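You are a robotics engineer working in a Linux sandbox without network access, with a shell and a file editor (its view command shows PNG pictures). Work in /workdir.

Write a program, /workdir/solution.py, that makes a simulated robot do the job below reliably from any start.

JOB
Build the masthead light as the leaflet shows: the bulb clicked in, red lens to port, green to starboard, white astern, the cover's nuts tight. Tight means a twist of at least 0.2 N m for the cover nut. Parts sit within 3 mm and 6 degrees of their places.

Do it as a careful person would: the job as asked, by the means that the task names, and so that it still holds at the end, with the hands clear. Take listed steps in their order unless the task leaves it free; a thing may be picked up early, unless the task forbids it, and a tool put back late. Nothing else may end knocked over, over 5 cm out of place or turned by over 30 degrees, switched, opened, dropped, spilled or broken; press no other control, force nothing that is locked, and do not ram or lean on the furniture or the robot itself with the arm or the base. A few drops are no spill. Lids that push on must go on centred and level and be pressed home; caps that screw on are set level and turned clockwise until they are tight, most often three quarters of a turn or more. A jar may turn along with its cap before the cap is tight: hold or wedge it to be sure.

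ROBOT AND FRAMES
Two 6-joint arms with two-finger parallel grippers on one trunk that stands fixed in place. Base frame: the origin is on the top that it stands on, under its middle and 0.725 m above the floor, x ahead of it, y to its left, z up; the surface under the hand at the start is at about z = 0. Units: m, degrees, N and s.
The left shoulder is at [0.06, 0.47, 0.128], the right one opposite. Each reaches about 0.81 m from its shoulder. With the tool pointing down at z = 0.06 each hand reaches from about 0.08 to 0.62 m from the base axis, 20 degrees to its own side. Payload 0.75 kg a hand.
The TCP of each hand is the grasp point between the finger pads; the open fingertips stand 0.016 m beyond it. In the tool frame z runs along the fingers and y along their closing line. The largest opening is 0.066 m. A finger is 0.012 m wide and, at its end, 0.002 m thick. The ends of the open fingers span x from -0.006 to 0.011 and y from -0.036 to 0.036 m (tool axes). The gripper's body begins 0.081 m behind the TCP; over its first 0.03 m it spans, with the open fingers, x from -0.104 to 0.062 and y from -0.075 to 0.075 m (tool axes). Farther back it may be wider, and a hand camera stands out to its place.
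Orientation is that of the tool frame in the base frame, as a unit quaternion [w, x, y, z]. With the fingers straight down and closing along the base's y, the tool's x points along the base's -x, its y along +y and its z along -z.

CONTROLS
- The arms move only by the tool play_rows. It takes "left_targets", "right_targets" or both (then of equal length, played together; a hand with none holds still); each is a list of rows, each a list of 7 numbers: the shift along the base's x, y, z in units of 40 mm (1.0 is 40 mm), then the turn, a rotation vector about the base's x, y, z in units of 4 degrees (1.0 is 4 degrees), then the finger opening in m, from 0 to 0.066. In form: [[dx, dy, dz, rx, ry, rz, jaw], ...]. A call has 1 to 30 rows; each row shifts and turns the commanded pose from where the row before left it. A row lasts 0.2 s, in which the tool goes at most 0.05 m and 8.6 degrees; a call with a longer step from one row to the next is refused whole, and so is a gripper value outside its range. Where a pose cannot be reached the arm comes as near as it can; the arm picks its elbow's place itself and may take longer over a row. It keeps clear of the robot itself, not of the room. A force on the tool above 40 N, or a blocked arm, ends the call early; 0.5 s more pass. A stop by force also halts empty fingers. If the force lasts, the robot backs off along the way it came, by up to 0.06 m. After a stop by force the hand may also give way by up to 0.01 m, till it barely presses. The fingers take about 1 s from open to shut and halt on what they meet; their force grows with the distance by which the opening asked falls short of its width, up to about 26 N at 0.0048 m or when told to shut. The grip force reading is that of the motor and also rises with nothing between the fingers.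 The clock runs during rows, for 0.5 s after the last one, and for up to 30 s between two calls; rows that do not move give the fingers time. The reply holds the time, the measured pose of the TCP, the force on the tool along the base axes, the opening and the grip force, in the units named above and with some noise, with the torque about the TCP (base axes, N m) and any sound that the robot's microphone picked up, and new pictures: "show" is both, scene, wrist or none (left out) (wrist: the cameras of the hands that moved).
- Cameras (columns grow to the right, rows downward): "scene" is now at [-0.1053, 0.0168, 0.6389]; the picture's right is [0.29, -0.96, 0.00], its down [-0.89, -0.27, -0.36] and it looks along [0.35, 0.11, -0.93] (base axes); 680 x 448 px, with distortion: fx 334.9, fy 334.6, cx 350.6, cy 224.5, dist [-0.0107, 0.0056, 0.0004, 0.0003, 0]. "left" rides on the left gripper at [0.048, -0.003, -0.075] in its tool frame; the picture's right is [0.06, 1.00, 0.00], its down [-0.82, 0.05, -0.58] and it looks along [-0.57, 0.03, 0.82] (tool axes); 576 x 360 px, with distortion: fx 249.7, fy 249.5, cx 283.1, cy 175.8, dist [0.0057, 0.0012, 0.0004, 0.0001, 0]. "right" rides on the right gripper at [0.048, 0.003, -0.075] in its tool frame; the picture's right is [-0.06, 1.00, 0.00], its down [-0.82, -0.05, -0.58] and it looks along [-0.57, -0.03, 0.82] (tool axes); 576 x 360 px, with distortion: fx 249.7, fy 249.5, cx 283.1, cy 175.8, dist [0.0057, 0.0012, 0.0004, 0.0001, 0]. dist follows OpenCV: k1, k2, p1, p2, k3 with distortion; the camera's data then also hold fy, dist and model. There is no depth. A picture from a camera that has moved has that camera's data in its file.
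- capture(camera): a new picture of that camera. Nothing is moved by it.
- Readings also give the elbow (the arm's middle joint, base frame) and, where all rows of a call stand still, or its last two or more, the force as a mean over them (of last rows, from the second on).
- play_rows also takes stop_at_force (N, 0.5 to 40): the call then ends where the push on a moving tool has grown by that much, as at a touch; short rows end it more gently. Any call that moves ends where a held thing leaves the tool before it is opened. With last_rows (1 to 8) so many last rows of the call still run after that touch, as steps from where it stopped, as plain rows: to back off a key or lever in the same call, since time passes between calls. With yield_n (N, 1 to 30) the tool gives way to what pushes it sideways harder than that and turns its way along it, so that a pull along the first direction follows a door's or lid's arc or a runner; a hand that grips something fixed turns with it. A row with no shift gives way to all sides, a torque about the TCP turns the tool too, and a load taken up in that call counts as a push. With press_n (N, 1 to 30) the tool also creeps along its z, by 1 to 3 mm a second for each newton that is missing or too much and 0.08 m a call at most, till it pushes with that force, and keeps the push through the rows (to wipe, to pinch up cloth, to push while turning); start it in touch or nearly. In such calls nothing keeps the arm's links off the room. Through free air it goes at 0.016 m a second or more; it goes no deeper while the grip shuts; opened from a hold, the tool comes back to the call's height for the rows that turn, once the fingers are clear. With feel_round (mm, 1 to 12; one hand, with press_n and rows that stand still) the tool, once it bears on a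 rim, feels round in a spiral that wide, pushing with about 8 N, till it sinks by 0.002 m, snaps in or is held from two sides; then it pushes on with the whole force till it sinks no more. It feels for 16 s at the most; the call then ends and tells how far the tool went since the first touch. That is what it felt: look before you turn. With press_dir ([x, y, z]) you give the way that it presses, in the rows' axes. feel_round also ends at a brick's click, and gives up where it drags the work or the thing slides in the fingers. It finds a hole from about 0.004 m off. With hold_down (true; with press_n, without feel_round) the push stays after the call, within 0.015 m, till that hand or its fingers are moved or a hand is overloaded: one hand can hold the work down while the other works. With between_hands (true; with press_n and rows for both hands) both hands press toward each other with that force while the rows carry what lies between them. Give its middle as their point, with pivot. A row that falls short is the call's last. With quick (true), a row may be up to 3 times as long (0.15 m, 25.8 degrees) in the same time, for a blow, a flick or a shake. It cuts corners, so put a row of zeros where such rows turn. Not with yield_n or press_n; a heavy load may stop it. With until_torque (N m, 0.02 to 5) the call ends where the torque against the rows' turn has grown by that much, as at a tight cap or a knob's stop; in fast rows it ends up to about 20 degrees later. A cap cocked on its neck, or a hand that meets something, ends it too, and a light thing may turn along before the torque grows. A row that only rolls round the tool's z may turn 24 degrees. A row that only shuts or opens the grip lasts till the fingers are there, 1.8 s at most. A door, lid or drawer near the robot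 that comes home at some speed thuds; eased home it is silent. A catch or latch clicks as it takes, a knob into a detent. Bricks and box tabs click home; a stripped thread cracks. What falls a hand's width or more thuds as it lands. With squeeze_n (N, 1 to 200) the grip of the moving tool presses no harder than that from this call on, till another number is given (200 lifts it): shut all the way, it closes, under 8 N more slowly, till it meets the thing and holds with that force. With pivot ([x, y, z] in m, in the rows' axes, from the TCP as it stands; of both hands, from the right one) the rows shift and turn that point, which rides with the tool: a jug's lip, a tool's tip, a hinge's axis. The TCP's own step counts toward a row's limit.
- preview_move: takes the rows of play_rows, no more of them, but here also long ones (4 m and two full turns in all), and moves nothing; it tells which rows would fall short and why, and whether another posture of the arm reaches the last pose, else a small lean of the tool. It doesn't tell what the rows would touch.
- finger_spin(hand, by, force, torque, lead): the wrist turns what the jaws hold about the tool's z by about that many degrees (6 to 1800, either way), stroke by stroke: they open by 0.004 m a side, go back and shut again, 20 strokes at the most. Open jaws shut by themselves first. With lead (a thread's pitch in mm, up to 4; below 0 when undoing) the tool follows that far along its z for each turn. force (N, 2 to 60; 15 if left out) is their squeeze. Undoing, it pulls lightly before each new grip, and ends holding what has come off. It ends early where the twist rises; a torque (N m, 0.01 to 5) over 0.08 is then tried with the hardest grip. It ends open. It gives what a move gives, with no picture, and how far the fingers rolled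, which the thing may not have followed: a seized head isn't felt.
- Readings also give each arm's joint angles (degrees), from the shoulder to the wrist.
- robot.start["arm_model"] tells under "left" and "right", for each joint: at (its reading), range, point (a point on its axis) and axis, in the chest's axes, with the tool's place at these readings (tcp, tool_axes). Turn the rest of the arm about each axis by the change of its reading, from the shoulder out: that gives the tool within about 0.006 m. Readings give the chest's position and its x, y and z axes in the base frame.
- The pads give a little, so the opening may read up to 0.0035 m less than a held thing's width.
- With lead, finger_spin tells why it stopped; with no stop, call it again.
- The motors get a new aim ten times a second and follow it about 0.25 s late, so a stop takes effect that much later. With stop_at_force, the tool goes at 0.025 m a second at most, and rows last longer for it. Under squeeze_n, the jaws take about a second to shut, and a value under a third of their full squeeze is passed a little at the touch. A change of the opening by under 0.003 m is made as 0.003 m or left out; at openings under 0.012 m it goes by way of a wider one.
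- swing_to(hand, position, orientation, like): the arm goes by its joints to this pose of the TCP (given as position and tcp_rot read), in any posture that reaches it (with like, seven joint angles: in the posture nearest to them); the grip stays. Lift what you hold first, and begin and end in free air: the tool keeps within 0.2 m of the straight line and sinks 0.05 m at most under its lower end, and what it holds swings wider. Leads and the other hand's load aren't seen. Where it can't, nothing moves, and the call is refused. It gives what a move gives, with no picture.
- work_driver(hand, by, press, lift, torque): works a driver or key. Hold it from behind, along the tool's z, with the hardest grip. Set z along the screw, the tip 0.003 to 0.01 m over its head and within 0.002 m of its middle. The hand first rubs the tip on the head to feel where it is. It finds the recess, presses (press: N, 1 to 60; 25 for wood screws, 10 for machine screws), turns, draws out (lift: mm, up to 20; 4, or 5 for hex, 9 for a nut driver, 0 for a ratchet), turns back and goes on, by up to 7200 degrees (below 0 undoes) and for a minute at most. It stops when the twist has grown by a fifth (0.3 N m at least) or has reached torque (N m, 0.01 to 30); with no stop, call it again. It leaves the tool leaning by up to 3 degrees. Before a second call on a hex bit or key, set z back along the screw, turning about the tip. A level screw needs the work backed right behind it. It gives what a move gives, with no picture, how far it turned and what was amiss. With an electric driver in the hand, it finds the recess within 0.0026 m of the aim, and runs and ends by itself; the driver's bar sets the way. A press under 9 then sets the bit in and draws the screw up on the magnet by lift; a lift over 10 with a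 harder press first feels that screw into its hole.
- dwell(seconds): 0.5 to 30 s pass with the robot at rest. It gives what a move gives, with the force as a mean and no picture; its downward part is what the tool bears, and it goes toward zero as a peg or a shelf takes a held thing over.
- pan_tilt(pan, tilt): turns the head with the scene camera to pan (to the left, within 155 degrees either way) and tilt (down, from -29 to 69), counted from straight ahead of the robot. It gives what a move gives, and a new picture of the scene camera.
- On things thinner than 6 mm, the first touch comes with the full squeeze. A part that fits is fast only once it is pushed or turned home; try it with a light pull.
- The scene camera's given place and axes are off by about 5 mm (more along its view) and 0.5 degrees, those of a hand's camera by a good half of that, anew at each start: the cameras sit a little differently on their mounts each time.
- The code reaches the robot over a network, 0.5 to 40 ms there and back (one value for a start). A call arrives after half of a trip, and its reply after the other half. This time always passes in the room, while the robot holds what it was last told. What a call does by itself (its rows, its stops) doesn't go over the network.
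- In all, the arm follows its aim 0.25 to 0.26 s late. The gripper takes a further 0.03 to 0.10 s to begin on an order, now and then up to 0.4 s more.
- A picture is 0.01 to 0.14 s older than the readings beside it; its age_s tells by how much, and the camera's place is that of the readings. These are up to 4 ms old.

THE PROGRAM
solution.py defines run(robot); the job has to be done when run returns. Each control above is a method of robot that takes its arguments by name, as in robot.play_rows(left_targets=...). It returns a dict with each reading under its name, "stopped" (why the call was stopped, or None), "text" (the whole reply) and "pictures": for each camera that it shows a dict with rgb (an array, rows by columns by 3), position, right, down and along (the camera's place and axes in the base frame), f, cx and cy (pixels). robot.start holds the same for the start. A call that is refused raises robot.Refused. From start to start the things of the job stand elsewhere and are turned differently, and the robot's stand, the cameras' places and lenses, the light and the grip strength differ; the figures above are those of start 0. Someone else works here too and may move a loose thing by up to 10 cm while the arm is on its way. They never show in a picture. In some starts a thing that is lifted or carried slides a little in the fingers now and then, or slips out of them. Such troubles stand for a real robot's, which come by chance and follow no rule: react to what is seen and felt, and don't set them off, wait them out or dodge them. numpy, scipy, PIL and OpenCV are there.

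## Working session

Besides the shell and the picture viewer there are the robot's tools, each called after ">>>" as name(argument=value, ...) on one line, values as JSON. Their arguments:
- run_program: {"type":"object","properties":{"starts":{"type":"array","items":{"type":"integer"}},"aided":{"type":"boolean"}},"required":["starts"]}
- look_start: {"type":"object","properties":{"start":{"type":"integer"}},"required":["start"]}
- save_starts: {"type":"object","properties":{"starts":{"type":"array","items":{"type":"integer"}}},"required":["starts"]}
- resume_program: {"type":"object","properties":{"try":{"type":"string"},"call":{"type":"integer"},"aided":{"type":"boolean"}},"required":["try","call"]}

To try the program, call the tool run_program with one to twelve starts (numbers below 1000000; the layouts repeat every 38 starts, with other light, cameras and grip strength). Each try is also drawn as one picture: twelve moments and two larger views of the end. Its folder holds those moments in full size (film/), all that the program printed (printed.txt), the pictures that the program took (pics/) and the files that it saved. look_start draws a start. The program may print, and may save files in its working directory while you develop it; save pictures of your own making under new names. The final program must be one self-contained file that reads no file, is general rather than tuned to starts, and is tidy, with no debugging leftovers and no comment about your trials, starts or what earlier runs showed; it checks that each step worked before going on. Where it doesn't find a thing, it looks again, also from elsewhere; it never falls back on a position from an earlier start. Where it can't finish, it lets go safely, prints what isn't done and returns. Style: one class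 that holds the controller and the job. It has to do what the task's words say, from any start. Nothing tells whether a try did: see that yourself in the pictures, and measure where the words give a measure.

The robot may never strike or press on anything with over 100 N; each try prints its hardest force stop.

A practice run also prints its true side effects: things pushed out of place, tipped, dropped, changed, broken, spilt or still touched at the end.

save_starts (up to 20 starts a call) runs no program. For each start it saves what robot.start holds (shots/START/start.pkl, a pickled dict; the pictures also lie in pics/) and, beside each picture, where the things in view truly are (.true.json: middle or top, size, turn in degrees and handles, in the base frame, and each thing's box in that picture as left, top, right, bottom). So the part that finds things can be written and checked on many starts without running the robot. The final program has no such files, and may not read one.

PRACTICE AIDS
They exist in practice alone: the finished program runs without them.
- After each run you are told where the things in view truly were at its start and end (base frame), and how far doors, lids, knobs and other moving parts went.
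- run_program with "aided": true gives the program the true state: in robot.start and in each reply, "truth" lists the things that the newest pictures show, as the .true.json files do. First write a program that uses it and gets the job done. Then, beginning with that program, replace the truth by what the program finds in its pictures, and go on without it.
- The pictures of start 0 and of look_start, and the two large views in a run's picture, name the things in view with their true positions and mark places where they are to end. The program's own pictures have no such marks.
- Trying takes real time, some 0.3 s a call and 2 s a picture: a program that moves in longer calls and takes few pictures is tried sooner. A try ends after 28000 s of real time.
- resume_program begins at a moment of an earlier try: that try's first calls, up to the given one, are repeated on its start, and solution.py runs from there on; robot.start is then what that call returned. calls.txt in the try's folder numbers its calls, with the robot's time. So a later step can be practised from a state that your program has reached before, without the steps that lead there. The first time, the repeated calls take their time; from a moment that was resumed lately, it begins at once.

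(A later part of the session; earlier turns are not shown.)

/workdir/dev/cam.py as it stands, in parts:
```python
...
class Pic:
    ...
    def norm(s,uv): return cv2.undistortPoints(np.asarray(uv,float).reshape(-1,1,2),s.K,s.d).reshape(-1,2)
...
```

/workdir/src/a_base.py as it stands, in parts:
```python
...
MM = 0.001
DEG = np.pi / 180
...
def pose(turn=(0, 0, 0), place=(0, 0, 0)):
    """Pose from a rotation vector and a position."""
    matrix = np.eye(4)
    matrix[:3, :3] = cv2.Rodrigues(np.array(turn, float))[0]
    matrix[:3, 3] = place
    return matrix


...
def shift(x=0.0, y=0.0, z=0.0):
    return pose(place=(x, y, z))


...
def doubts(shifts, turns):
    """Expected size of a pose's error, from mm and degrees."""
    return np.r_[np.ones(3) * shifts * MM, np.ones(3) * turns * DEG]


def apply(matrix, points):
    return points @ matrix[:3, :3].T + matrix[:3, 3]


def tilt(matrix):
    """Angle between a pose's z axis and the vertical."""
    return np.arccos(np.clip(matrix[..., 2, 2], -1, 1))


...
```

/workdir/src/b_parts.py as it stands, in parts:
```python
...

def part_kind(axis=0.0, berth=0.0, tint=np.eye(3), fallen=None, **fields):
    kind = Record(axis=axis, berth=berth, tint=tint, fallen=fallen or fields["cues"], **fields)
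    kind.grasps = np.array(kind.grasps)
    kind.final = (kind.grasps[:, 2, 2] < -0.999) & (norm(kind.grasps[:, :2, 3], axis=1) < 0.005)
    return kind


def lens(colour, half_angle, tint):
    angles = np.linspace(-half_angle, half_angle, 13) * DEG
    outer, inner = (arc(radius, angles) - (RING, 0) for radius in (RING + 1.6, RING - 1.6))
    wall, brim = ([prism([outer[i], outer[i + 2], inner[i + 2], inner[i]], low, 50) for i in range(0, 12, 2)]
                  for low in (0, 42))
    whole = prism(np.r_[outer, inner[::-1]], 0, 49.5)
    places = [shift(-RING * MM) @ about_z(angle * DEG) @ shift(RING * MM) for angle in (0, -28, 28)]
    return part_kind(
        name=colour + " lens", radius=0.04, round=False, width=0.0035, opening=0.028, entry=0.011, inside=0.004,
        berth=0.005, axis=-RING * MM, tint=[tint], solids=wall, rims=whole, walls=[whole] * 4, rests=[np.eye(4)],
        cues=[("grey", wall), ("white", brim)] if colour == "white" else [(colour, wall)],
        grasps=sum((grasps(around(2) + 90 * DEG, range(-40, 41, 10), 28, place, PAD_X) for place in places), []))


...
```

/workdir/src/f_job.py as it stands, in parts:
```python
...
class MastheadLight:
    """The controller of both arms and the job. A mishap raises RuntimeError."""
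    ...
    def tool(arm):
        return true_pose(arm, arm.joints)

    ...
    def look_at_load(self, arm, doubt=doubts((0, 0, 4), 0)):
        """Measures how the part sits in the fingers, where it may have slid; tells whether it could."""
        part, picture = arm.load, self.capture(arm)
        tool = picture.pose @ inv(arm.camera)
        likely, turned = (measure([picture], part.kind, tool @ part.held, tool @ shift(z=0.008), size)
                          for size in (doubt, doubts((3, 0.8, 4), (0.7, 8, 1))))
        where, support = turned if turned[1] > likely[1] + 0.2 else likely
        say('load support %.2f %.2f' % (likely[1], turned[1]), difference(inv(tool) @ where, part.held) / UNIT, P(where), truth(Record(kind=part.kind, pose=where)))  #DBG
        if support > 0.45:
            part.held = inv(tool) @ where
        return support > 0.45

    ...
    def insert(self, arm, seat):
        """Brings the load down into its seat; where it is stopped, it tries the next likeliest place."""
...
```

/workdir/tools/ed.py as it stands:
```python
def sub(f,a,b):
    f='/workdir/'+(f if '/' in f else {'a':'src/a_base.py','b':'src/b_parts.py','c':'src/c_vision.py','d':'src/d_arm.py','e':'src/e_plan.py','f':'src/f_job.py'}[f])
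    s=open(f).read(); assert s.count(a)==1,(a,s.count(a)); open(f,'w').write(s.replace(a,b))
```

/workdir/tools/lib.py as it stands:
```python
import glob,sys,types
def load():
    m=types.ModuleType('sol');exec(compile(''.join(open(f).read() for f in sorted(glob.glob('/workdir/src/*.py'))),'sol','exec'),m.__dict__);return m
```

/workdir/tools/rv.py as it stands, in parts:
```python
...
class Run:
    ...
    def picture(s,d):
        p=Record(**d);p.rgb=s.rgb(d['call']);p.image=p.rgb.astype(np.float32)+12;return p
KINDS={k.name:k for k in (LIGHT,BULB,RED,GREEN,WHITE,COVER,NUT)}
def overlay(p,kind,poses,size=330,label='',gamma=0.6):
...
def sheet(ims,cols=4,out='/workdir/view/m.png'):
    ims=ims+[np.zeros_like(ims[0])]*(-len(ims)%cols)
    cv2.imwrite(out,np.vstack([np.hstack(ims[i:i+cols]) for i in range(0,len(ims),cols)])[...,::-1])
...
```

```bash
cd /workdir && python tools/slides.py $(ls runs | grep -E "^(019|025|027|028|032)" | while read d; do [ -f runs/$d/dbg.pkl ] && echo $d; done) 2>&1 | grep -v " nut " | cut -c1-170 | head -90
```

```text
019_start1 601 light cover change [ 0.42 -0.18  0.56  4.  ] tool z 133->130 moved 3 lean 3 0.0228 
019_start1 606 light cover change [ 0.21 -3.16  0.77 -5.  ] tool z 189->190 moved 243 lean 8 0.0228 
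019_start11 112 red lens change [ 0.24  2.27 -0.54  1.  ] tool z 64->189 moved 125 lean 1 0.0032 
019_start11 274 light cover change [ 1.48  2.67 -2.4   7.  ] tool z 190->189 moved 357 lean 7 0.0227 
019_start11 277 light cover change [ 0.07 -0.73 -0.37 -6.  ] tool z 181->89 moved 93 lean 1 0.0227 
019_start15 183 green lens change [-8.76 11.83 -4.98  1.  ] tool z 190->187 moved 413 lean 2 0.0031 
025_start17 317 light cover change [-0.68 -0.54 -0.24  4.  ] tool z 43->179 moved 136 lean 5 0.0224 
025_start17 319 light cover change [ 0.83  0.59  0.04 -6.  ] tool z 176->187 moved 205 lean 0 0.0224 
025_start28 288 light cover change [-0.04  0.33 -2.75  0.  ] tool z 187->88 moved 99 lean 1 0.0227 
025_start36 68 led bulb change [-1.74  1.7   1.33  0.  ] tool z 42->188 moved 146 lean 0 0.0194 
025_start36 106 led bulb change [-15.09  -3.78 -13.62 -75.  ] tool z 187->189 moved 6 lean 45 0.0194 
025_start36 107 led bulb change [  2.2   -2.51  -0.32 -15.  ] tool z 189->188 moved 1 lean 45 0.0194 
025_start36 216 green lens change [-10.01   7.2   -1.83   9.  ] tool z 187->189 moved 215 lean 10 0.003 
025_start36 219 green lens change [-0.87  1.68 -0.12 -4.  ] tool z 189->164 moved 25 lean 5 0.003 
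025_start36 221 green lens change [-0.96  0.79  0.81 -4.  ] tool z 164->100 moved 64 lean 1 0.003 
025_start37 134 red lens change [-2.19 -0.31  0.49 -1.  ] tool z 66->189 moved 123 lean 0 0.0033 
025_start37 135 red lens change [11.16 18.02 -3.19  5.  ] tool z 189->188 moved 487 lean 6 0.0033 
025_start37 138 red lens change [-0.03  0.32 -5.88 -4.  ] tool z 188->90 moved 98 lean 1 0.0033 
025_start37 177 red lens change [-0.49 -2.68  0.46 -4.  ] tool z 192->188 moved 322 lean 0 0.0034 
025_start37 267 white lens change [ 3.05 -2.24 -0.25 13.  ] tool z 69->191 moved 122 lean 13 0.0034 
025_start37 268 white lens change [ 13.56  12.46   0.52 -12.  ] tool z 191->187 moved 159 lean 1 0.0034 
025_start37 269 white lens change [ 0.9  -2.73 -0.86  0.  ] tool z 187->189 moved 15 lean 1 0.0034 
025_start6 236 green lens change [-6.82 -0.75 -0.5   3.  ] tool z 189->187 moved 319 lean 3 0.0034 
025_start6 155 red lens change [ 0.02  0.96 -0.18  5.  ] tool z 65->190 moved 125 lean 5 0.0034 
025_start6 157 red lens change [-8.21 -7.53  0.65 -6.  ] tool z 188->189 moved 138 lean 1 0.0034 
025_start9 65 led bulb change [ -8.92  20.15  -6.5  -42.  ] tool z 188->187 moved 52 lean 29 0.0193 
025_start9 66 led bulb change [  3.92  -7.87  -1.72 -25.  ] tool z 187->188 moved 23 lean 40 0.0193 
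025_start9 68 led bulb change [ -5.53   1.76   0.69 -18.  ] tool z 188->88 moved 100 lean 55 0.0193 
025_start9 70 led bulb change [-0.13  0.17  0.4  -5.  ] tool z 88->43 moved 45 lean 60 0.0193 
025_start9 358 light cover change [-0.98 -1.58  0.64  5.  ] tool z 41->186 moved 145 lean 6 0.0229 
025_start9 359 light cover change [ 1.77  0.02  0.75 -5.  ] tool z 186->186 moved 289 lean 1 0.0229 
027_start17 151 led bulb change [ 1.94 -0.62  0.66  3.  ] tool z 190->189 moved 4 lean 0 0.0198 
027_start17 424 light cover change [ 0.11 -0.95 -0.63  5.  ] tool z 45->182 moved 137 lean 6 0.0228 
027_start17 426 light cover change [-0.15  1.36 -0.37 -5.  ] tool z 177->188 moved 214 lean 0 0.0228 
027_start34 69 led bulb change [ 1.45 -1.39  0.04  4.  ] tool z 62->185 moved 123 lean 6 0.0196 
027_start34 70 led bulb change [-1.9   1.44  0.28 -5.  ] tool z 185->188 moved 125 lean 1 0.0196 
027_start34 175 red lens change [-10.3    0.77  -0.28   2.  ] tool z 189->189 moved 23 lean 1 0.0032 
027_start34 209 red lens change [-1.24 -0.35 -3.67  1.  ] tool z 67->190 moved 123 lean 0 0.0032 
027_start34 306 white lens change [ 8.55 -9.87  0.02  4.  ] tool z 188->188 moved 124 lean 1 0.0032 
027_start34 309 white lens change [ 0.44  0.39 -0.3  -3.  ] tool z 188->166 moved 22 lean 3 0.0032 
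027_start36 107 led bulb change [-0.02  2.37  1.16  0.  ] tool z 40->187 moved 147 lean 45 0.0194 
027_start36 108 led bulb change [-14.88  -3.67 -12.63 -75.  ] tool z 187->189 moved 6 lean 45 0.0194 
027_start36 109 led bulb change [  2.2   -1.51  -0.52 -15.  ] tool z 189->189 moved 1 lean 45 0.0194 
027_start36 240 green lens change [-9.3   7.71 -0.93  9.  ] tool z 188->187 moved 214 lean 10 0.003 
027_start36 243 green lens change [-1.69  1.07 -0.23 -4.  ] tool z 187->164 moved 23 lean 5 0.003 
027_start36 248 green lens change [-0.98 -0.19  0.71 -4.  ] tool z 162->103 moved 59 lean 1 0.003 
027_start37 77 white lens change [ 0.2  -0.83  0.03  3.  ] tool z 68->189 moved 121 lean 14 0.0036 
027_start37 78 white lens change [-0.16 -5.43  0.47 -3.  ] tool z 189->190 moved 337 lean 10 0.0034 
027_start37 180 red lens change [14.41 20.89 -3.14  5.  ] tool z 189->189 moved 480 lean 6 0.0033 
027_start37 183 red lens change [ 0.04  1.73  1.75 -3.  ] tool z 189->91 moved 98 lean 1 0.0033 
027_start7 129 red lens change [ 4.69 -2.68 -2.54 -1.  ] tool z 191->188 moved 580 lean 18 0.0036 
027_start7 160 red lens change [-0.52 -2.9  -0.42  3.  ] tool z 63->181 moved 117 lean 4 0.0033 
027_start7 161 red lens change [ 1.16 -3.97  1.61 -3.  ] tool z 181->192 moved 291 lean 1 0.0033 
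027_start7 293 light cover change [ -0.12  -0.42 -26.55   0.  ] tool z 31->54 moved 24 lean 0 0.0 stopped in row 4 (left hand): the held thing left the tool; 
027_start7 294 light cover change [-0.63  1.27 -4.3   0.  ] tool z 54->59 moved 5 lean 1 0.0 
027_start7 326 light cover change [ 1.24 -3.47  0.99 15.  ] tool z 53->190 moved 137 lean 15 0.0229 
027_start7 327 light cover change [  0.47   2.62  -0.57 -15.  ] tool z 190->187 moved 176 lean 0 0.0228 
028_start14 120 red lens change [ 16.1  -29.61  -1.81   0.  ] tool z 187->188 moved 283 lean 0 0.0032 
028_start18 205 green lens change [ 0.56 -2.02 -0.79  0.  ] tool z 65->188 moved 123 lean 1 0.0032 
028_start18 226 green lens change [-5.84 -6.13  1.11 11.  ] tool z 189->187 moved 248 lean 12 0.0032 
028_start18 433 light cover change [ 1.04 -2.15 -0.59  3.  ] tool z 43->182 moved 139 lean 4 0.0227 
028_start18 434 light cover change [-0.74  1.23  0.75 -3.  ] tool z 182->186 moved 208 lean 1 0.0227 
028_start21 135 red lens change [-16.25  30.46  -3.4    3.  ] tool z 187->188 moved 334 lean 4 0.0032 
028_start21 137 red lens change [ 0.49  1.59  1.45 -3.  ] tool z 188->91 moved 97 lean 0 0.0032 
028_start37 140 red lens change [14.25 19.87 -2.97  5.  ] tool z 189->188 moved 482 lean 5 0.0034 
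028_start37 143 red lens change [-0.08  1.41  2.03 -2.  ] tool z 189->89 moved 100 lean 1 0.0034 
028_start37 274 white lens change [ 3.74 -3.   -0.42 10.  ] tool z 76->190 moved 114 lean 13 0.0034 
028_start37 275 white lens change [13.32 12.4  -0.15 -9.  ] tool z 190->188 moved 154 lean 1 0.0034 
028_start37 276 white lens change [ 1.05 -3.87 -0.25 -1.  ] tool z 188->188 moved 22 lean 1 0.0034 
028_start8 117 red lens change [-2.46 -2.14 -0.82  0.  ] tool z 190->189 moved 21 lean 2 0.0032 
028_start8 372 light cover change [ 0.75 -1.3  -0.04  4.  ] tool z 43->188 moved 145 lean 5 0.0227 
028_start8 373 light cover change [-1.2   2.84 -1.7  -4.  ] tool z 188->188 moved 294 lean 1 0.0227 
028_start8 338 light cover change [ 0.25  0.9  -4.14 -1.  ] tool z 43->187 moved 144 lean 1 0.0227 
028_start9 68 led bulb change [ -9.13  19.74  -7.1  -40.  ] tool z 184->187 moved 51 lean 28 0.0193 
028_start9 69 led bulb change [  3.52  -6.58  -2.25 -28.  ] tool z 187->188 moved 24 lean 40 0.0193 
028_start9 71 led bulb change [ -3.63   1.59   0.99 -14.  ] tool z 188->89 moved 99 lean 52 0.0193 
028_start9 385 light cover change [ 0.24 -1.68 -0.88  6.  ] tool z 48->190 moved 143 lean 6 0.0227 
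028_start9 386 light cover change [ 1.91 -1.    0.74 -5.  ] tool z 190->187 moved 288 lean 1 0.0227 
032_start20 352 light cover change [-0.47 -0.94 -1.03  4.  ] tool z 45->188 moved 143 lean 5 0.0227 
032_start20 353 light cover change [ 2.02  0.    0.77 -4.  ] tool z 188->188 moved 195 lean 1 0.0227 
032_start22 295 light cover change [ 1.   -1.55 -0.57  8.  ] tool z 43->189 moved 146 lean 9 0.0226 
032_start22 296 light cover change [ 0.77  1.03  0.58 -9.  ] tool z 189->188 moved 240 lean 0 0.0226 
032_start23 311 light cover change [-0.38  2.13 -0.11  0.  ] tool z 187->89 moved 98 lean 0 0.0226 
032_start24 367 light cover change [-0.39 -1.4  -0.64  7.  ] tool z 44->183 moved 140 lean 7 0.0227 
032_start24 369 light cover change [ 0.71  1.81  1.07 -7.  ] tool z 181->189 moved 218 lean 1 0.0227 
032_start24 329 light cover change [-0.17  1.26 -2.27  0.  ] tool z 47->185 moved 138 lean 1 0.0227 
032_start34 72 led bulb change [ 1.64 -0.76  0.83  6.  ] tool z 61->183 moved 122 lean 6 0.0196 
032_start34 73 led bulb change [-3.44  1.71 -0.88 -5.  ] tool z 183->188 moved 124 lean 1 0.0196 
032_start34 218 white lens change [  8.83 -11.16   0.28   4.  ] tool z 187->188 moved 126 lean 1 0.0032 
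032_start34 221 white lens change [-0.25  2.02 -0.34 -3.  ] tool z 188->168 moved 21 lean 3 0.0032 
```

```bash
cd /workdir && cat > tools/t_load.py <<'E'
"""t_load.py variant: replays in-hand lens measurements against the truth"""
import sys;sys.path.insert(0,'/workdir/tools')
from rv import *
from multiprocessing import Pool
def chains(r,word):
    out=[];last=None
    for f in r.fits:
        if word not in f['kind'] or len(f['pictures'])!=1 or f['pictures'][0].get('width',1)>KINDS[f['kind']].width+0.003: continue
        if f['call']==last: continue
        last=f['call']
        if f['doubt'][0]>0: out.append([])
        if out: out[-1].append(f)
    return out
def go(nm):
    r=Run(nm);res=[]
    for ch in chains(r,WORD):
        kind=KINDS[ch[0]['kind']];part=Record(kind=kind)
        for f in ch[:7]:
            p=r.picture(f['pictures'][0]);tool=p.pose@inv(p.arm.camera)
            if f is ch[0]: part.held=inv(tool)@f['where'];part.grasp=inv(part.held)
            arm=Record(load=part,camera=p.arm.camera)
            job=Record(capture=lambda arm:p)
            S.say=lambda *a:res.append(None) or res.pop() or setattr(S,'last',a[0]);S.P=S.truth=lambda *a:None
            ok=S.MastheadLight.look_at_load(job,arm,*([doubts((1.2, 0.8, 0), 0) if kind.round else doubts((1.5, 0.8, 1.5), 0.7)] if f is ch[0] else []))
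            W=tool@part.held
            c=[t for t in f['truth'] if t['name'].endswith(kind.name)]
            if not c: continue
            t=min(c,key=lambda t:norm(t['centre']-W[:3,3]))
            mid=apply(W,np.array([0,0,.025]))
            dy=(np.arctan2(W[1,0],W[0,0])/DEG-t['yaw']+180)%360-180
            res.append((nm,f['call'],kind.name,f is ch[0],(mid[2]-t['centre'][2])/MM,dy,tilt(W)/DEG-t['tilt'],180-tilt(tool)/DEG,S.last))
    return res
WORD='lens'
if __name__=='__main__':
    names=[os.path.basename(os.path.dirname(f)) for f in sorted(glob.glob('/workdir/runs/0*/dbg.pkl')) if os.path.basename(os.path.dirname(f))[:3] in ('027','028','032')]
    res=sum(Pool(2).map(go,names),[])
    pickle.dump(res,open('/tmp/load_%s.pkl'%sys.argv[1],'wb'))
    for k in ('red','green','white'):
        v=np.array([x[4:7] for x in res if k in x[2] and x[7]<6])
        print(k,len(v),'mean',v.mean(0),'sd',v.std(0),'max',abs(v).max(0),'n(|dz|>3)',(abs(v[:,0])>3).sum())
    for x in res:
        if x[7]<6 and (abs(x[4])>4 or abs(x[5])>4 or abs(x[6])>2.5): print(x[:4],np.array(x[4:8]),x[8])
E
time OMP_NUM_THREADS=1 python tools/t_load.py old
```

```text
multiprocessing.pool.RemoteTraceback: 
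"""
Traceback (most recent call last):
  File "/workdir/tools/t_load.py", line 24, in go
    ok=S.MastheadLight.look_at_load(job,arm,*([doubts((1.2, 0.8, 0), 0) if kind.round else doubts((1.5, 0.8, 1.5), 0.7)] if f is ch[0] else []))
  File "sol", line 1161, in look_at_load
NameError: name 'UNIT' is not defined
"""

The above exception was the direct cause of the following exception:

Traceback (most recent call last):
  File "/workdir/tools/t_load.py", line 36, in <module>
    res=sum(Pool(2).map(go,names),[])
            ~~~~~~~~~~~^^^^^^^^^^
NameError: name 'UNIT' is not defined

real	0m7.849s
user	0m14.187s
sys	0m0.173s
```

```bash
cd /workdir && sed -i 's/S.P=S.truth=lambda \*a:None/S.P=S.truth=lambda *a:None;S.UNIT=UNIT/' tools/t_load.py && time OMP_NUM_THREADS=1 python tools/t_load.py old
```

```text
red 119 mean [-0.3   0.36 -0.07] sd [3.5  1.04 0.78] max [13.33  4.24  1.96] n(|dz|>3) 29
green 95 mean [-0.98 -0.01 -0.12] sd [2.06 1.01 1.59] max [ 8.91  5.24 12.75] n(|dz|>3) 11
white 100 mean [ 0.61 -0.32 -0.17] sd [1.59 0.97 0.73] max [5.88 3.07 1.52] n(|dz|>3) 7
('027_start17', 220, 'red lens', False) [-4.92 -0.09  0.22  0.28] load support 0.77 0.85
('027_start17', 222, 'red lens', False) [-5.17 -0.02  0.07  0.14] load support 0.76 0.86
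('027_start17', 231, 'red lens', False) [-4.07  0.32 -0.29  0.67] load support 0.66 0.84
('027_start34', 212, 'red lens', False) [-5.04  1.45  0.15  0.74] load support 0.53 0.81
('027_start34', 214, 'red lens', False) [-4.61  0.86 -1.96  1.83] load support 0.90 0.89
('027_start34', 224, 'red lens', False) [-5.04  0.9  -0.5   1.39] load support 0.85 0.89
('027_start34', 273, 'green lens', False) [-8.36  3.53 -1.48  2.49] load support 0.64 0.88
('027_start37', 316, 'white lens', False) [ 5.54 -0.87  0.27  0.62] load support 0.39 0.64
('027_start37', 318, 'white lens', False) [ 5.7  -1.62  0.03  1.84] load support 0.72 0.70
('027_start37', 327, 'white lens', False) [ 5.57 -0.7   0.58  2.42] load support 0.72 0.78
('027_start37', 336, 'white lens', False) [ 5.88 -0.55  0.68  2.46] load support 0.68 0.75
('027_start37', 348, 'white lens', False) [ 4.74 -0.64  0.69  2.06] load support 0.72 0.75
('027_start37', 365, 'white lens', False) [ 5.11 -1.37  1.02  1.56] load support 0.74 0.76
('028_start14', 124, 'red lens', False) [1.04 4.08 0.23 0.3 ] load support 0.76 0.86
('028_start18', 223, 'green lens', False) [-8.91 -0.3  12.75  1.37] load support 0.49 0.74
('028_start18', 276, 'green lens', False) [-8.7   5.24 -0.86  1.95] load support 0.58 0.78
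('028_start19', 156, 'red lens', False) [-4.14  0.36  0.38  0.48] load support 0.77 0.81
('028_start8', 165, 'red lens', False) [-5.25  1.35  0.52  1.53] load support 0.53 0.81
('028_start8', 216, 'green lens', False) [-4.2  -3.21 -0.11  2.29] load support 0.45 0.75
('032_start22', 137, 'red lens', False) [-4.68  4.24  0.85  1.17] load support 0.55 0.85
('032_start24', 130, 'red lens', False) [-8.32  2.15  0.23  1.31] load support 0.45 0.83
('032_start24', 135, 'red lens', False) [-8.06  1.88  0.18  0.84] load support 0.84 0.83
('032_start24', 147, 'red lens', False) [-8.19  1.64 -0.33  0.9 ] load support 0.79 0.84
('032_start34', 122, 'red lens', False) [-4.75  1.52  0.38  1.17] load support 0.52 0.85
('032_start34', 124, 'red lens', False) [-4.02  0.94 -1.87  2.26] load support 0.91 0.91
('032_start34', 134, 'red lens', False) [-4.37  0.9  -0.58  1.97] load support 0.87 0.91
('032_start34', 167, 'green lens', False) [-4.89  1.94  0.52  2.98] load support 0.70 0.91
('032_start34', 170, 'green lens', False) [-4.78  1.91 -1.79  2.16] load support 0.85 0.85
('032_start34', 187, 'green lens', False) [-4.71  1.5  -1.57  3.6 ] load support 0.71 0.86
('032_start6', 298, 'red lens', False) [ 7.59 -0.84  0.21  1.5 ] load support 0.67 0.89
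('032_start6', 300, 'red lens', False) [ 7.98 -1.26  0.16  0.44] load support 0.91 0.91
('032_start6', 315, 'red lens', False) [10.97 -1.7   0.99  0.73] load support 0.64 0.88
('032_start6', 330, 'red lens', False) [13.33 -2.5  -0.1   1.4 ] load support 0.84 0.87
('032_start6', 344, 'red lens', False) [12.   -1.82 -0.45  1.68] load support 0.86 0.86
('032_start6', 358, 'red lens', False) [11.82 -2.4   0.14  1.95] load support 0.84 0.88
('032_start6', 639, 'red lens', False) [ 5.44 -0.65 -0.5   0.64] load support 0.86 0.89
('032_start6', 737, 'white lens', False) [-4.69 -0.37 -0.72  0.39] load support 0.57 0.77
('032_start7', 172, 'red lens', False) [ 4.44 -0.   -0.26  0.82] load support 0.34 0.86
real	3m42.848s
user	7m6.519s
sys	0m2.354s
```

```bash
cd /workdir && cat > /tmp/v.py <<'E'
import sys;sys.path.insert(0,'/workdir/tools')
from rv import *
ims=[]
for nm,call in [('032_start6',298),('032_start24',130),('028_start18',223),('027_start37',316),('032_start6',737),('032_start7',172)]:
    r=Run(nm);f=[f for f in r.fits if f['call']==call][0];k=KINDS[f['kind']]
    p=r.picture(f['pictures'][0])
    k2=Record(**vars(k));k2.solids=[s*(1,1,49.5/50) for s in k.solids]
    ims.append(overlay(p,k2,[f['where']],size=440,label='%s %d'%(nm,call)))
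sheet(ims,3)
E
python /tmp/v.py
```

```text
(no output)
```

View /workdir/view/m.png

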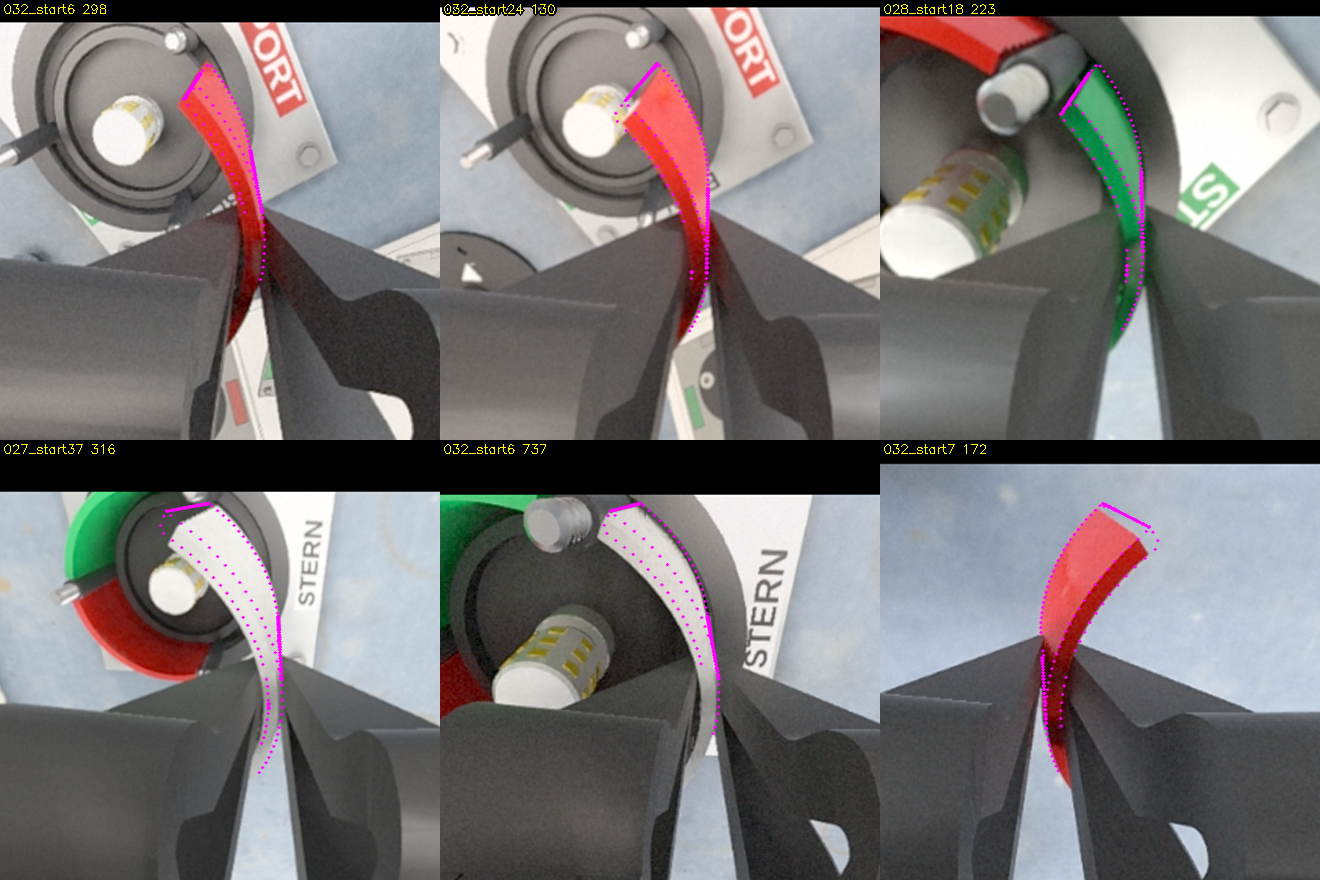

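```bash
cd /workdir && cat > /tmp/v.py <<'E'
import sys;sys.path.insert(0,'/workdir/tools')
from rv import *
ims=[]
for nm,call in [('032_start6',298),('032_start24',130),('028_start18',223),('027_start37',316),('032_start7',172),('032_start22',137)]:
    r=Run(nm);i=[i for i,f in enumerate(r.fits) if f['call']==call][0];f=r.fits[i];k=KINDS[f['kind']]
    g=r.fits[i-2]
    for h in (g,f):
        p=r.picture(h['pictures'][0]);tool=p.pose@inv(p.arm.camera)
        held=inv(f['pictures'][0]['pose']@inv(p.arm.camera))@f['where']
        t=[t for t in h['truth'] if t['name']==k.name][0]
        print(nm,h['call'],'truth in tool',apply(inv(tool),np.array(t['centre']))/MM,'yaw',t['yaw']-np.arctan2(tool[1,0],tool[0,0])/DEG,'tilt',t['tilt'],'lean',180-tilt(tool)/DEG,'width',p.width,'held',held[:3,3]/MM,Rotation.from_matrix(held[:3,:3]).as_euler('zyx',True))
        ims.append(overlay(p,k,[tool@held],size=330,label='%s %d'%(nm,h['call'])))
sheet(ims,4)
E
python /tmp/v.py
```

```text
032_start6 293 truth in tool [ 3.45 -4.44 19.57] yaw 268.85643198607306 tilt 0 lean 0.3092539048421372 width 0.0034 held [ 1.44 -0.37 44.73] [-91.21   0.92 179.9 ]
032_start6 298 truth in tool [ 6.33 -5.46 18.92] yaw -91.09819655564124 tilt 1 lean 1.5019207606924567 width 0.0034 held [ 1.44 -0.37 44.73] [-91.21   0.92 179.9 ]
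032_start24 125 truth in tool [  4.25 -10.23  18.76] yaw -90.09902966554903 tilt 0 lean 0.059501428317105365 width 0.0032 held [ 2.69 -0.13 45.52] [-89.23  -0.82 179.2 ]
032_start24 130 truth in tool [ 6.4  -8.84 19.02] yaw -92.25873556177325 tilt 1 lean 1.305211899088249 width 0.0032 held [ 2.69 -0.13 45.52] [-89.23  -0.82 179.2 ]
028_start18 213 truth in tool [ 5.77 -9.48 18.83] yaw -93.37890092454879 tilt 2 lean 1.9061393721519835 width 0.0032 held [ 0.18  0.04 47.36] [-93.22  -1.49 179.35]
028_start18 223 truth in tool [  5.85 -10.49  19.22] yaw -93.53902988689904 tilt 1 lean 1.3681634577185946 width 0.0032 held [ 0.18  0.04 47.36] [-93.22  -1.49 179.35]
027_start37 311 truth in tool [ 7.88 -9.45 18.89] yaw -89.8402827879604 tilt 0 lean 0.22565305075065112 width 0.0036 held [ 3.24  0.3  44.74] [ -89.53   -0.29 -179.94]
027_start37 316 truth in tool [-2.24 -6.85 19.78] yaw 266.17584121112145 tilt 1 lean 0.6157435346730722 width 0.0034 held [ 3.24  0.3  44.74] [ -89.53   -0.29 -179.94]
032_start7 166 truth in tool [ 0.    8.96 19.28] yaw -267.109938075963 tilt 0 lean 0.5399503788503637 width 0.0034 held [ 1.85 -0.05 43.25] [  91.73    0.24 -179.52]
032_start7 172 truth in tool [ 4.63  8.65 20.32] yaw 94.64427142583806 tilt 1 lean 0.8232358731757756 width 0.0033 held [ 1.85 -0.05 43.25] [  91.73    0.24 -179.52]
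032_start22 128 truth in tool [  7.08 -10.13  18.77] yaw -91.34006368353755 tilt 1 lean 1.2064752450029346 width 0.0031 held [ 2.3   0.92 44.69] [-90.02  -0.92 179.32]
032_start22 137 truth in tool [  6.39 -10.19  18.56] yaw -91.51558032359071 tilt 1 lean 1.1749735034383377 width 0.0031 held [ 2.3   0.92 44.69] [-90.02  -0.92 179.32]
```

View /workdir/view/m.png

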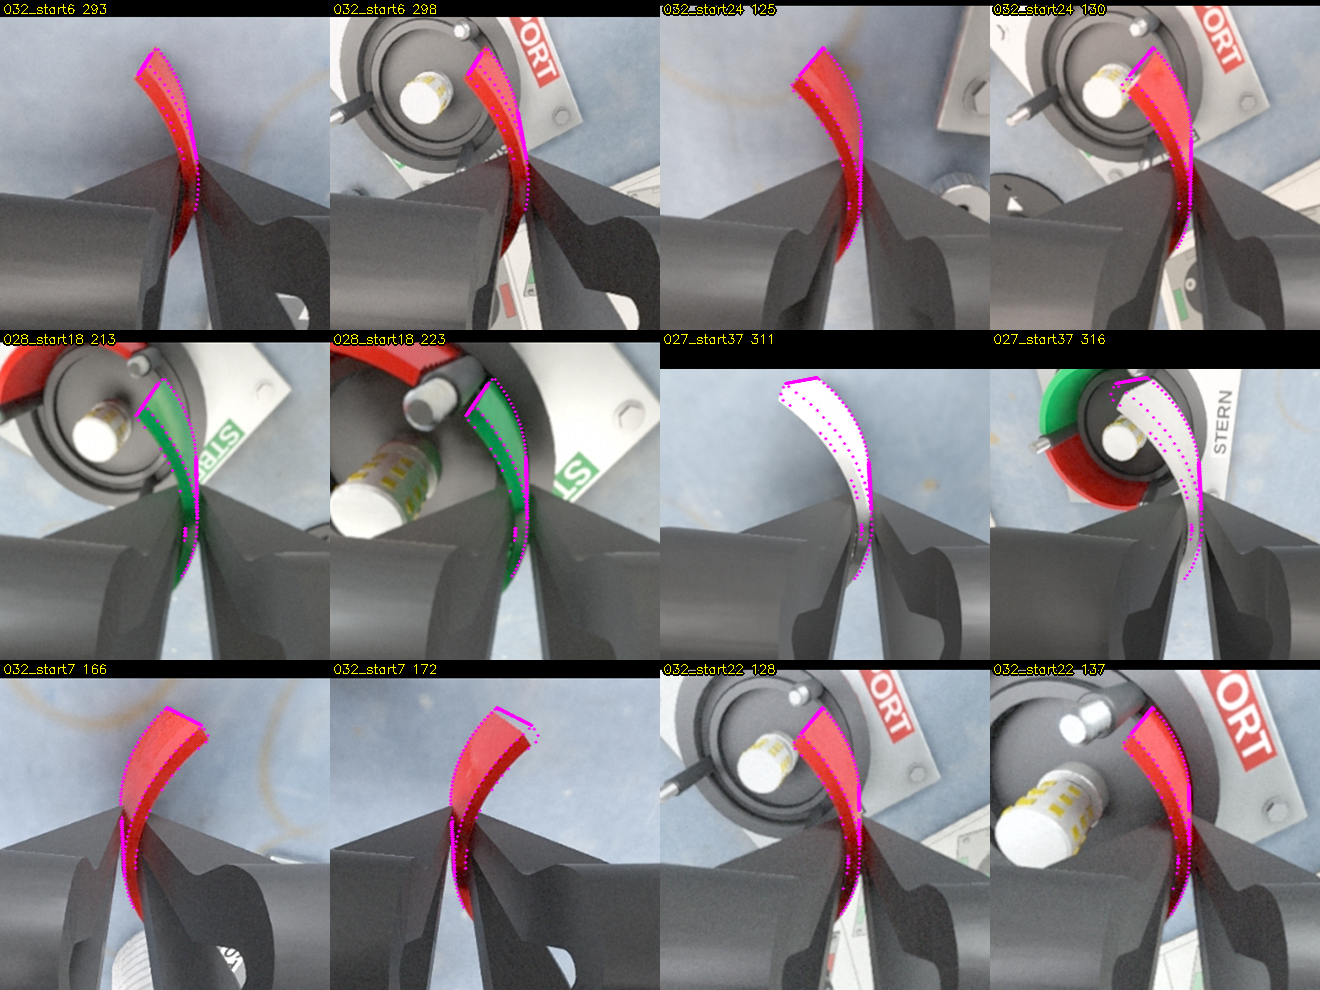

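```bash
cd /workdir && cat > /tmp/v.py <<'E'
import sys;sys.path.insert(0,'/workdir/tools')
from rv import *
ims=[]
for nm,call in [('032_start6',293),('027_start37',311),('032_start24',125),('032_start6',253)]:
    r=Run(nm);f=[f for f in r.fits if f['call']==call][0];k=KINDS[f['kind']]
    p=r.picture(f['pictures'][0]);print(nm,p.arm.side,p.arm.camera[:3,3]/MM,f['result'][1])
    ims.append(overlay(p,k,[f['result'][0]],size=640,label='%s %d'%(nm,call),gamma=0.8))
sheet(ims,2)
E
python /tmp/v.py
```

```text
032_start6 left [ 44.64  -9.09 -75.68] 0.8439662904134909
027_start37 left [ 44.73  -3.05 -74.62] 0.7855153872024735
032_start24 left [ 48.41  -2.92 -74.41] 0.8033897284244441
032_start6 left [ 44.64  -9.09 -75.68] 0.9160693311158528
```

View /workdir/view/m.png

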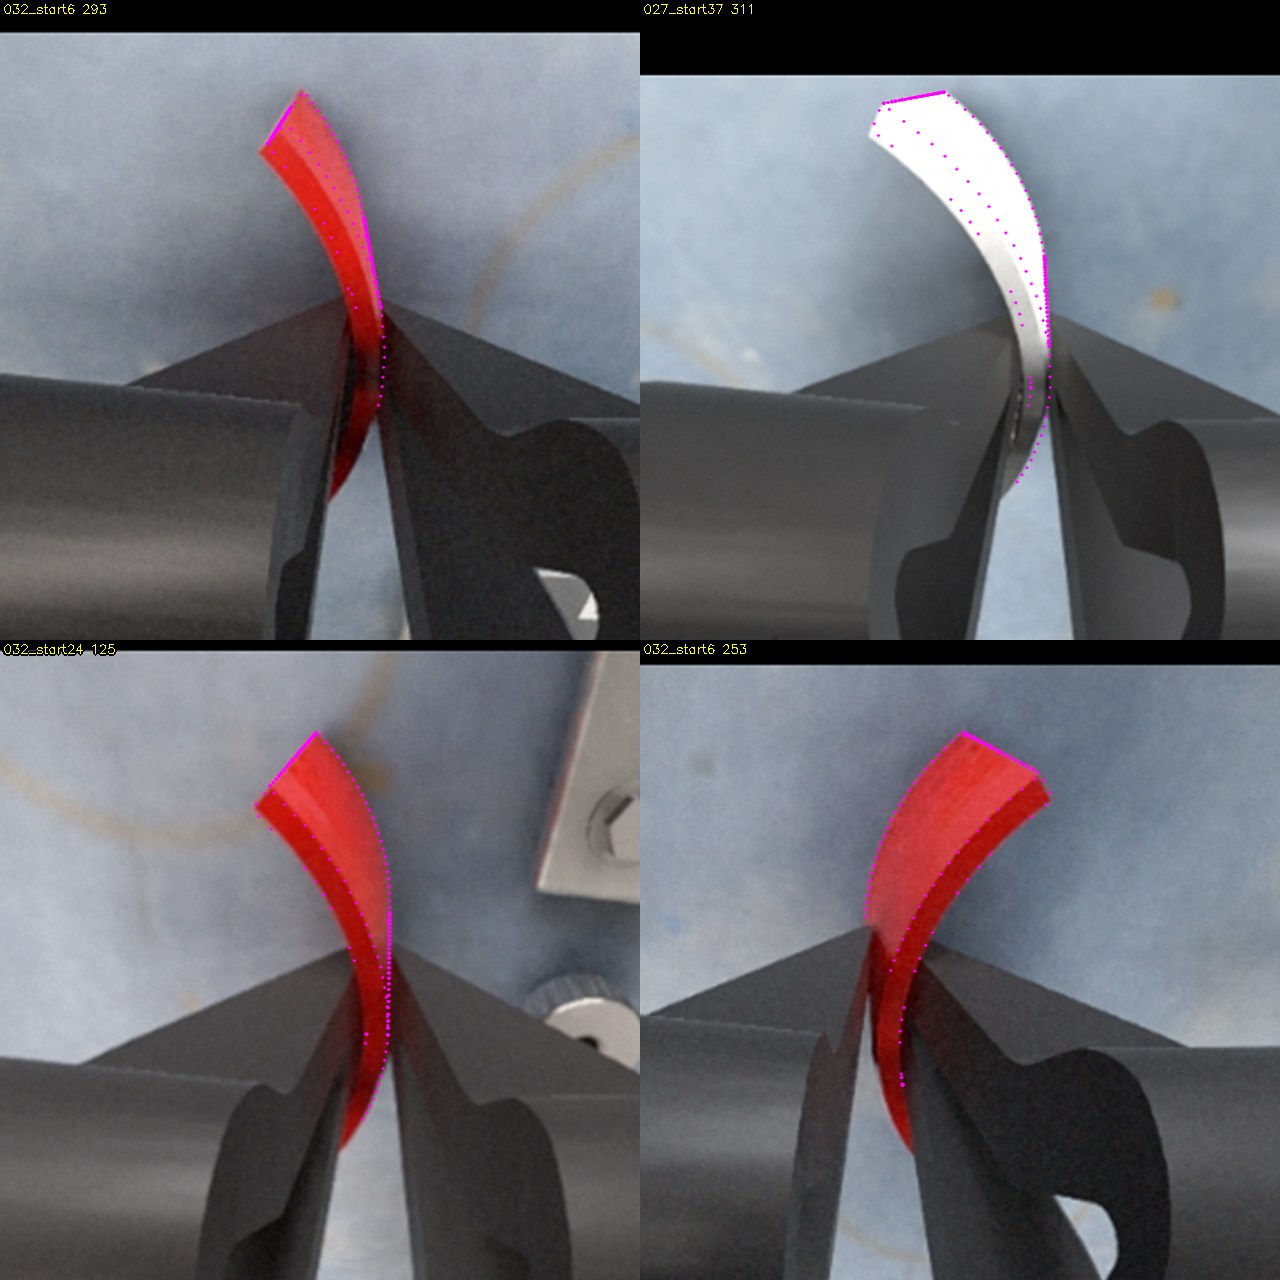

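```bash
cd /workdir && python - <<'E'
import sys;sys.path.insert(0,'tools')
from ed import sub
sub('b',"inner[i + 2], inner[i]], low, 50)","inner[i + 2], inner[i]], low, 49.5)")
sub('tools/t_load.py',"WORD='lens'\n","WORD='lens'\nif len(sys.argv)>2: exec(sys.argv[2])\n")
sub('tools/t_load.py',"if x[7]<6 and (abs(x[4])>4","if x[7]<6 and (abs(x[4])>3.5")
E
time OMP_NUM_THREADS=1 python tools/t_load.py vis
```

```text
red 119 mean [ 0.04  0.32 -0.02] sd [3.57 1.05 0.83] max [14.71  4.17  1.93] n(|dz|>3) 27
green 95 mean [-0.65  0.05 -0.25] sd [1.72 0.75 0.87] max [7.28 2.92 1.83] n(|dz|>3) 8
white 100 mean [ 0.7  -0.23 -0.12] sd [1.06 0.88 0.78] max [4.9  2.89 1.9 ] n(|dz|>3) 2
('027_start17', 220, 'red lens', False) [-4.93 -0.11  0.22  0.28] load support 0.75 0.82
('027_start17', 222, 'red lens', False) [-5.17 -0.04  0.07  0.14] load support 0.74 0.83
('027_start17', 231, 'red lens', False) [-4.06  0.3  -0.3   0.67] load support 0.64 0.80
('027_start34', 212, 'red lens', False) [-4.81  1.33  0.11  0.74] load support 0.55 0.81
('027_start34', 214, 'red lens', False) [-4.45  0.74 -1.93  1.83] load support 0.91 0.90
('027_start34', 224, 'red lens', False) [-4.8   0.78 -0.54  1.39] load support 0.87 0.89
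('027_start34', 256, 'green lens', False) [-3.56  0.29 -1.62  1.52] load support 0.86 0.86
('027_start34', 273, 'green lens', False) [-7.28  2.92 -1.39  2.49] load support 0.62 0.86
('027_start37', 311, 'white lens', True) [ 4.22 -1.05  0.22  0.23] load support 0.78 0.77
('028_start18', 223, 'green lens', False) [-5.56  2.33  0.62  1.37] load support 0.50 0.71
('028_start18', 265, 'green lens', False) [3.65 0.23 0.12 2.38] load support 0.58 0.76
('028_start37', 175, 'red lens', True) [ 3.71 -0.04  0.46  0.26] load support 0.78 0.75
('028_start37', 193, 'red lens', False) [4.2  0.39 0.27 0.53] load support 0.76 0.76
('028_start8', 165, 'red lens', False) [-5.22  1.31  0.53  1.53] load support 0.53 0.78
('032_start12', 127, 'red lens', False) [-4.56  2.78  1.58  0.88] load support 0.61 0.82
('032_start22', 137, 'red lens', False) [-4.77  4.17  0.79  1.17] load support 0.55 0.84
('032_start24', 130, 'red lens', False) [-8.43  2.17  0.24  1.31] load support 0.47 0.79
('032_start24', 135, 'red lens', False) [-8.54  1.9   0.16  0.84] load support 0.80 0.81
('032_start24', 147, 'red lens', False) [-8.39  1.66 -0.35  0.9 ] load support 0.76 0.81
('032_start34', 122, 'red lens', False) [-4.6   1.46  0.37  1.17] load support 0.54 0.85
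('032_start34', 124, 'red lens', False) [-3.9   0.87 -1.87  2.26] load support 0.90 0.91
('032_start34', 134, 'red lens', False) [-4.21  0.83 -0.59  1.97] load support 0.87 0.89
('032_start34', 167, 'green lens', False) [-5.01  1.93  0.5   2.98] load support 0.71 0.91
('032_start34', 170, 'green lens', False) [-4.9   1.9  -1.8   2.16] load support 0.85 0.86
('032_start34', 187, 'green lens', False) [-4.6   1.49 -1.53  3.6 ] load support 0.71 0.84
('032_start6', 298, 'red lens', False) [ 8.23 -1.04  0.19  1.5 ] load support 0.66 0.89
('032_start6', 300, 'red lens', False) [ 8.24 -1.46  0.14  0.44] load support 0.90 0.90
('032_start6', 315, 'red lens', False) [11.97 -1.99  1.06  0.73] load support 0.65 0.86
('032_start6', 330, 'red lens', False) [14.71 -2.79 -0.11  1.4 ] load support 0.83 0.86
('032_start6', 344, 'red lens', False) [10.77 -2.12 -0.53  1.68] load support 0.87 0.86
('032_start6', 358, 'red lens', False) [11.82 -2.69  0.07  1.95] load support 0.84 0.87
('032_start6', 639, 'red lens', False) [ 5.58 -0.65 -0.51  0.64] load support 0.86 0.89
('032_start6', 737, 'white lens', False) [ 4.9   0.59 -0.54  0.39] load support 0.55 0.76
('032_start7', 172, 'red lens', False) [ 4.14 -0.09 -0.26  0.82] load support 0.35 0.83
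real	3m41.218s
user	7m10.634s
sys	0m2.108s
```

```bash
cd /workdir && python - <<'E'
import sys;sys.path.insert(0,'tools')
from ed import sub
sub('b',"def part_kind(axis=0.0, berth=0.0, tint=np.eye(3), fallen=None, **fields):\n    kind = Record(axis=axis, berth=berth, tint=tint, fallen=fallen or fields[\"cues\"], **fields)",
 "def part_kind(**fields):\n    defaults = dict(axis=0.0, berth=0.0, tint=np.eye(3), leeway=np.ones(6), fallen=fields[\"cues\"])\n    kind = Record(**(defaults | fields))")
sub('b',"        cues=[(\"grey\", wall)","        leeway=np.array([1, 1.5, 0.05, 3, 0.5, 2]),  # seen edge-on, its height in the fingers doesn't show\n        cues=[(\"grey\", wall)")
sub('f',"tool @ shift(z=0.008), size)\n                          for size in (doubt, doubts((3, 0.8, 4), (0.7, 8, 1))))","tool @ shift(z=0.008), size)\n                          for size in part.kind.leeway * (doubt, doubts((3, 0.8, 4), (0.7, 8, 1))))")
sub('tools/t_load.py',"(abs(v[:,0])>3).sum())","(abs(v[:,0])>3).sum(),'support',np.percentile([[float(s) for s in x[8].split()[2:]] for x in res if k in x[2]],(2,10,50),axis=0).T.ravel())")
E
time OMP_NUM_THREADS=1 python tools/t_load.py tight
```

```text
red 119 mean [-0.16  0.31  0.  ] sd [0.85 1.28 0.79] max [3.46 4.43 1.97] n(|dz|>3) 2 support [0.47 0.62 0.76 0.73 0.75 0.81]
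green 95 mean [ 0.2  -0.37  0.04] sd [0.42 0.75 1.19] max [1.29 3.95 4.07] n(|dz|>3) 0 support [0.48 0.58 0.8  0.71 0.75 0.83]
white 100 mean [-0.05 -0.59 -0.04] sd [0.5  1.06 0.81] max [1.62 4.55 2.07] n(|dz|>3) 0 support [0.31 0.57 0.79 0.62 0.68 0.81]
('027_start34', 273, 'green lens', False) [-0.22  0.73 -2.74  2.49] load support 0.52 0.80
('027_start37', 316, 'white lens', False) [0.88 4.55 0.5  0.62] load support 0.40 0.60
('027_start7', 208, 'green lens', False) [ 0.57 -0.5   3.37  0.98] load support 0.49 0.84
('027_start7', 211, 'green lens', False) [ 0.7  -0.51  3.12  0.73] load support 0.84 0.84
('027_start7', 222, 'green lens', False) [ 1.12 -0.9   4.07  0.72] load support 0.57 0.81
('028_start14', 117, 'red lens', True) [-0.3   4.15  0.2   0.15] load support 0.73 0.73
('028_start14', 124, 'red lens', False) [0.19 4.43 0.28 0.3 ] load support 0.75 0.78
('032_start7', 256, 'green lens', True) [-0.08 -1.16  3.16  0.19] load support 0.80 0.81
('032_start7', 261, 'green lens', False) [-0.17 -0.91  2.81  0.66] load support 0.57 0.83
('032_start7', 265, 'green lens', False) [ 0.59 -1.    2.86  0.6 ] load support 0.83 0.83
real	4m26.708s
user	8m33.036s
sys	0m2.382s
```

```bash
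cd /workdir && python - <<'E'
import sys;sys.path.insert(0,'tools')
from ed import sub
sub('tools/t_load.py',"180-tilt(tool)/DEG,S.last))","180-tilt(tool)/DEG,S.last,W,part.held))")
E
cat > /tmp/v.py <<'E'
import sys;sys.path.insert(0,'/workdir/tools')
sys.argv=sys.argv[:1]
from t_load import *
ims=[]
want={'027_start37':(311,316),'027_start7':(208,222),'028_start14':(117,),'032_start7':(256,),'032_start6':(293,298),'032_start24':(130,)}
for nm,res in zip(want,Pool(2).map(go,want)):
    r=Run(nm)
    for x in res:
        if x[1] in want[nm]:
            f=[f for f in r.fits if f['call']==x[1]][0];held=x[10]
            print(x[:3],np.array(x[4:8]),x[8],held[:3,3]/MM,Rotation.from_matrix(held[:3,:3]).as_euler('zyx',True))
            ims.append(overlay(r.picture(f['pictures'][0]),KINDS[f['kind']],[x[9]],size=440,label='%s %d'%(nm,x[1]),gamma=0.8))
sheet(ims,3)
E
OMP_NUM_THREADS=1 python /tmp/v.py
```

```text
('027_start37', 311, 'white lens') [0.04 0.56 1.3  0.23] load support 0.74 0.74 [ 3.32  0.6  43.85] [-89.29  -0.51 178.64]
('027_start37', 316, 'white lens') [0.88 4.55 0.5  0.62] load support 0.40 0.60 [ 3.32  0.6  43.85] [-89.29  -0.51 178.64]
('027_start7', 208, 'green lens') [ 0.57 -0.5   3.37  0.98] load support 0.49 0.84 [ 0.34 -0.05 43.38] [ 93.42   1.39 176.91]
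('027_start7', 222, 'green lens') [ 1.12 -0.9   4.07  0.72] load support 0.57 0.81 [ 0.16  0.48 43.43] [ 92.88   1.77 176.02]
('028_start14', 117, 'red lens') [-0.3   4.15  0.2   0.15] load support 0.73 0.73 [-17.6   -4.41  43.75] [-119.16   -0.04  179.96]
('032_start7', 256, 'green lens') [-0.08 -1.16  3.16  0.19] load support 0.80 0.81 [ 1.01 -0.04 43.55] [ 92.52   1.25 176.92]
('032_start6', 293, 'red lens') [0.09 2.47 0.85 0.31] load support 0.80 0.84 [ 1.22  0.35 44.49] [-88.67   0.81 179.73]
('032_start6', 298, 'red lens') [-0.67  2.42 -0.23  1.5 ] load support 0.66 0.84 [ 1.22  0.35 44.47] [-88.67   0.81 179.73]
('032_start24', 130, 'red lens') [ 0.32  0.43 -0.16  1.31] load support 0.47 0.73 [ 1.67 -0.27 43.65] [-91.82  -1.29 179.84]
```

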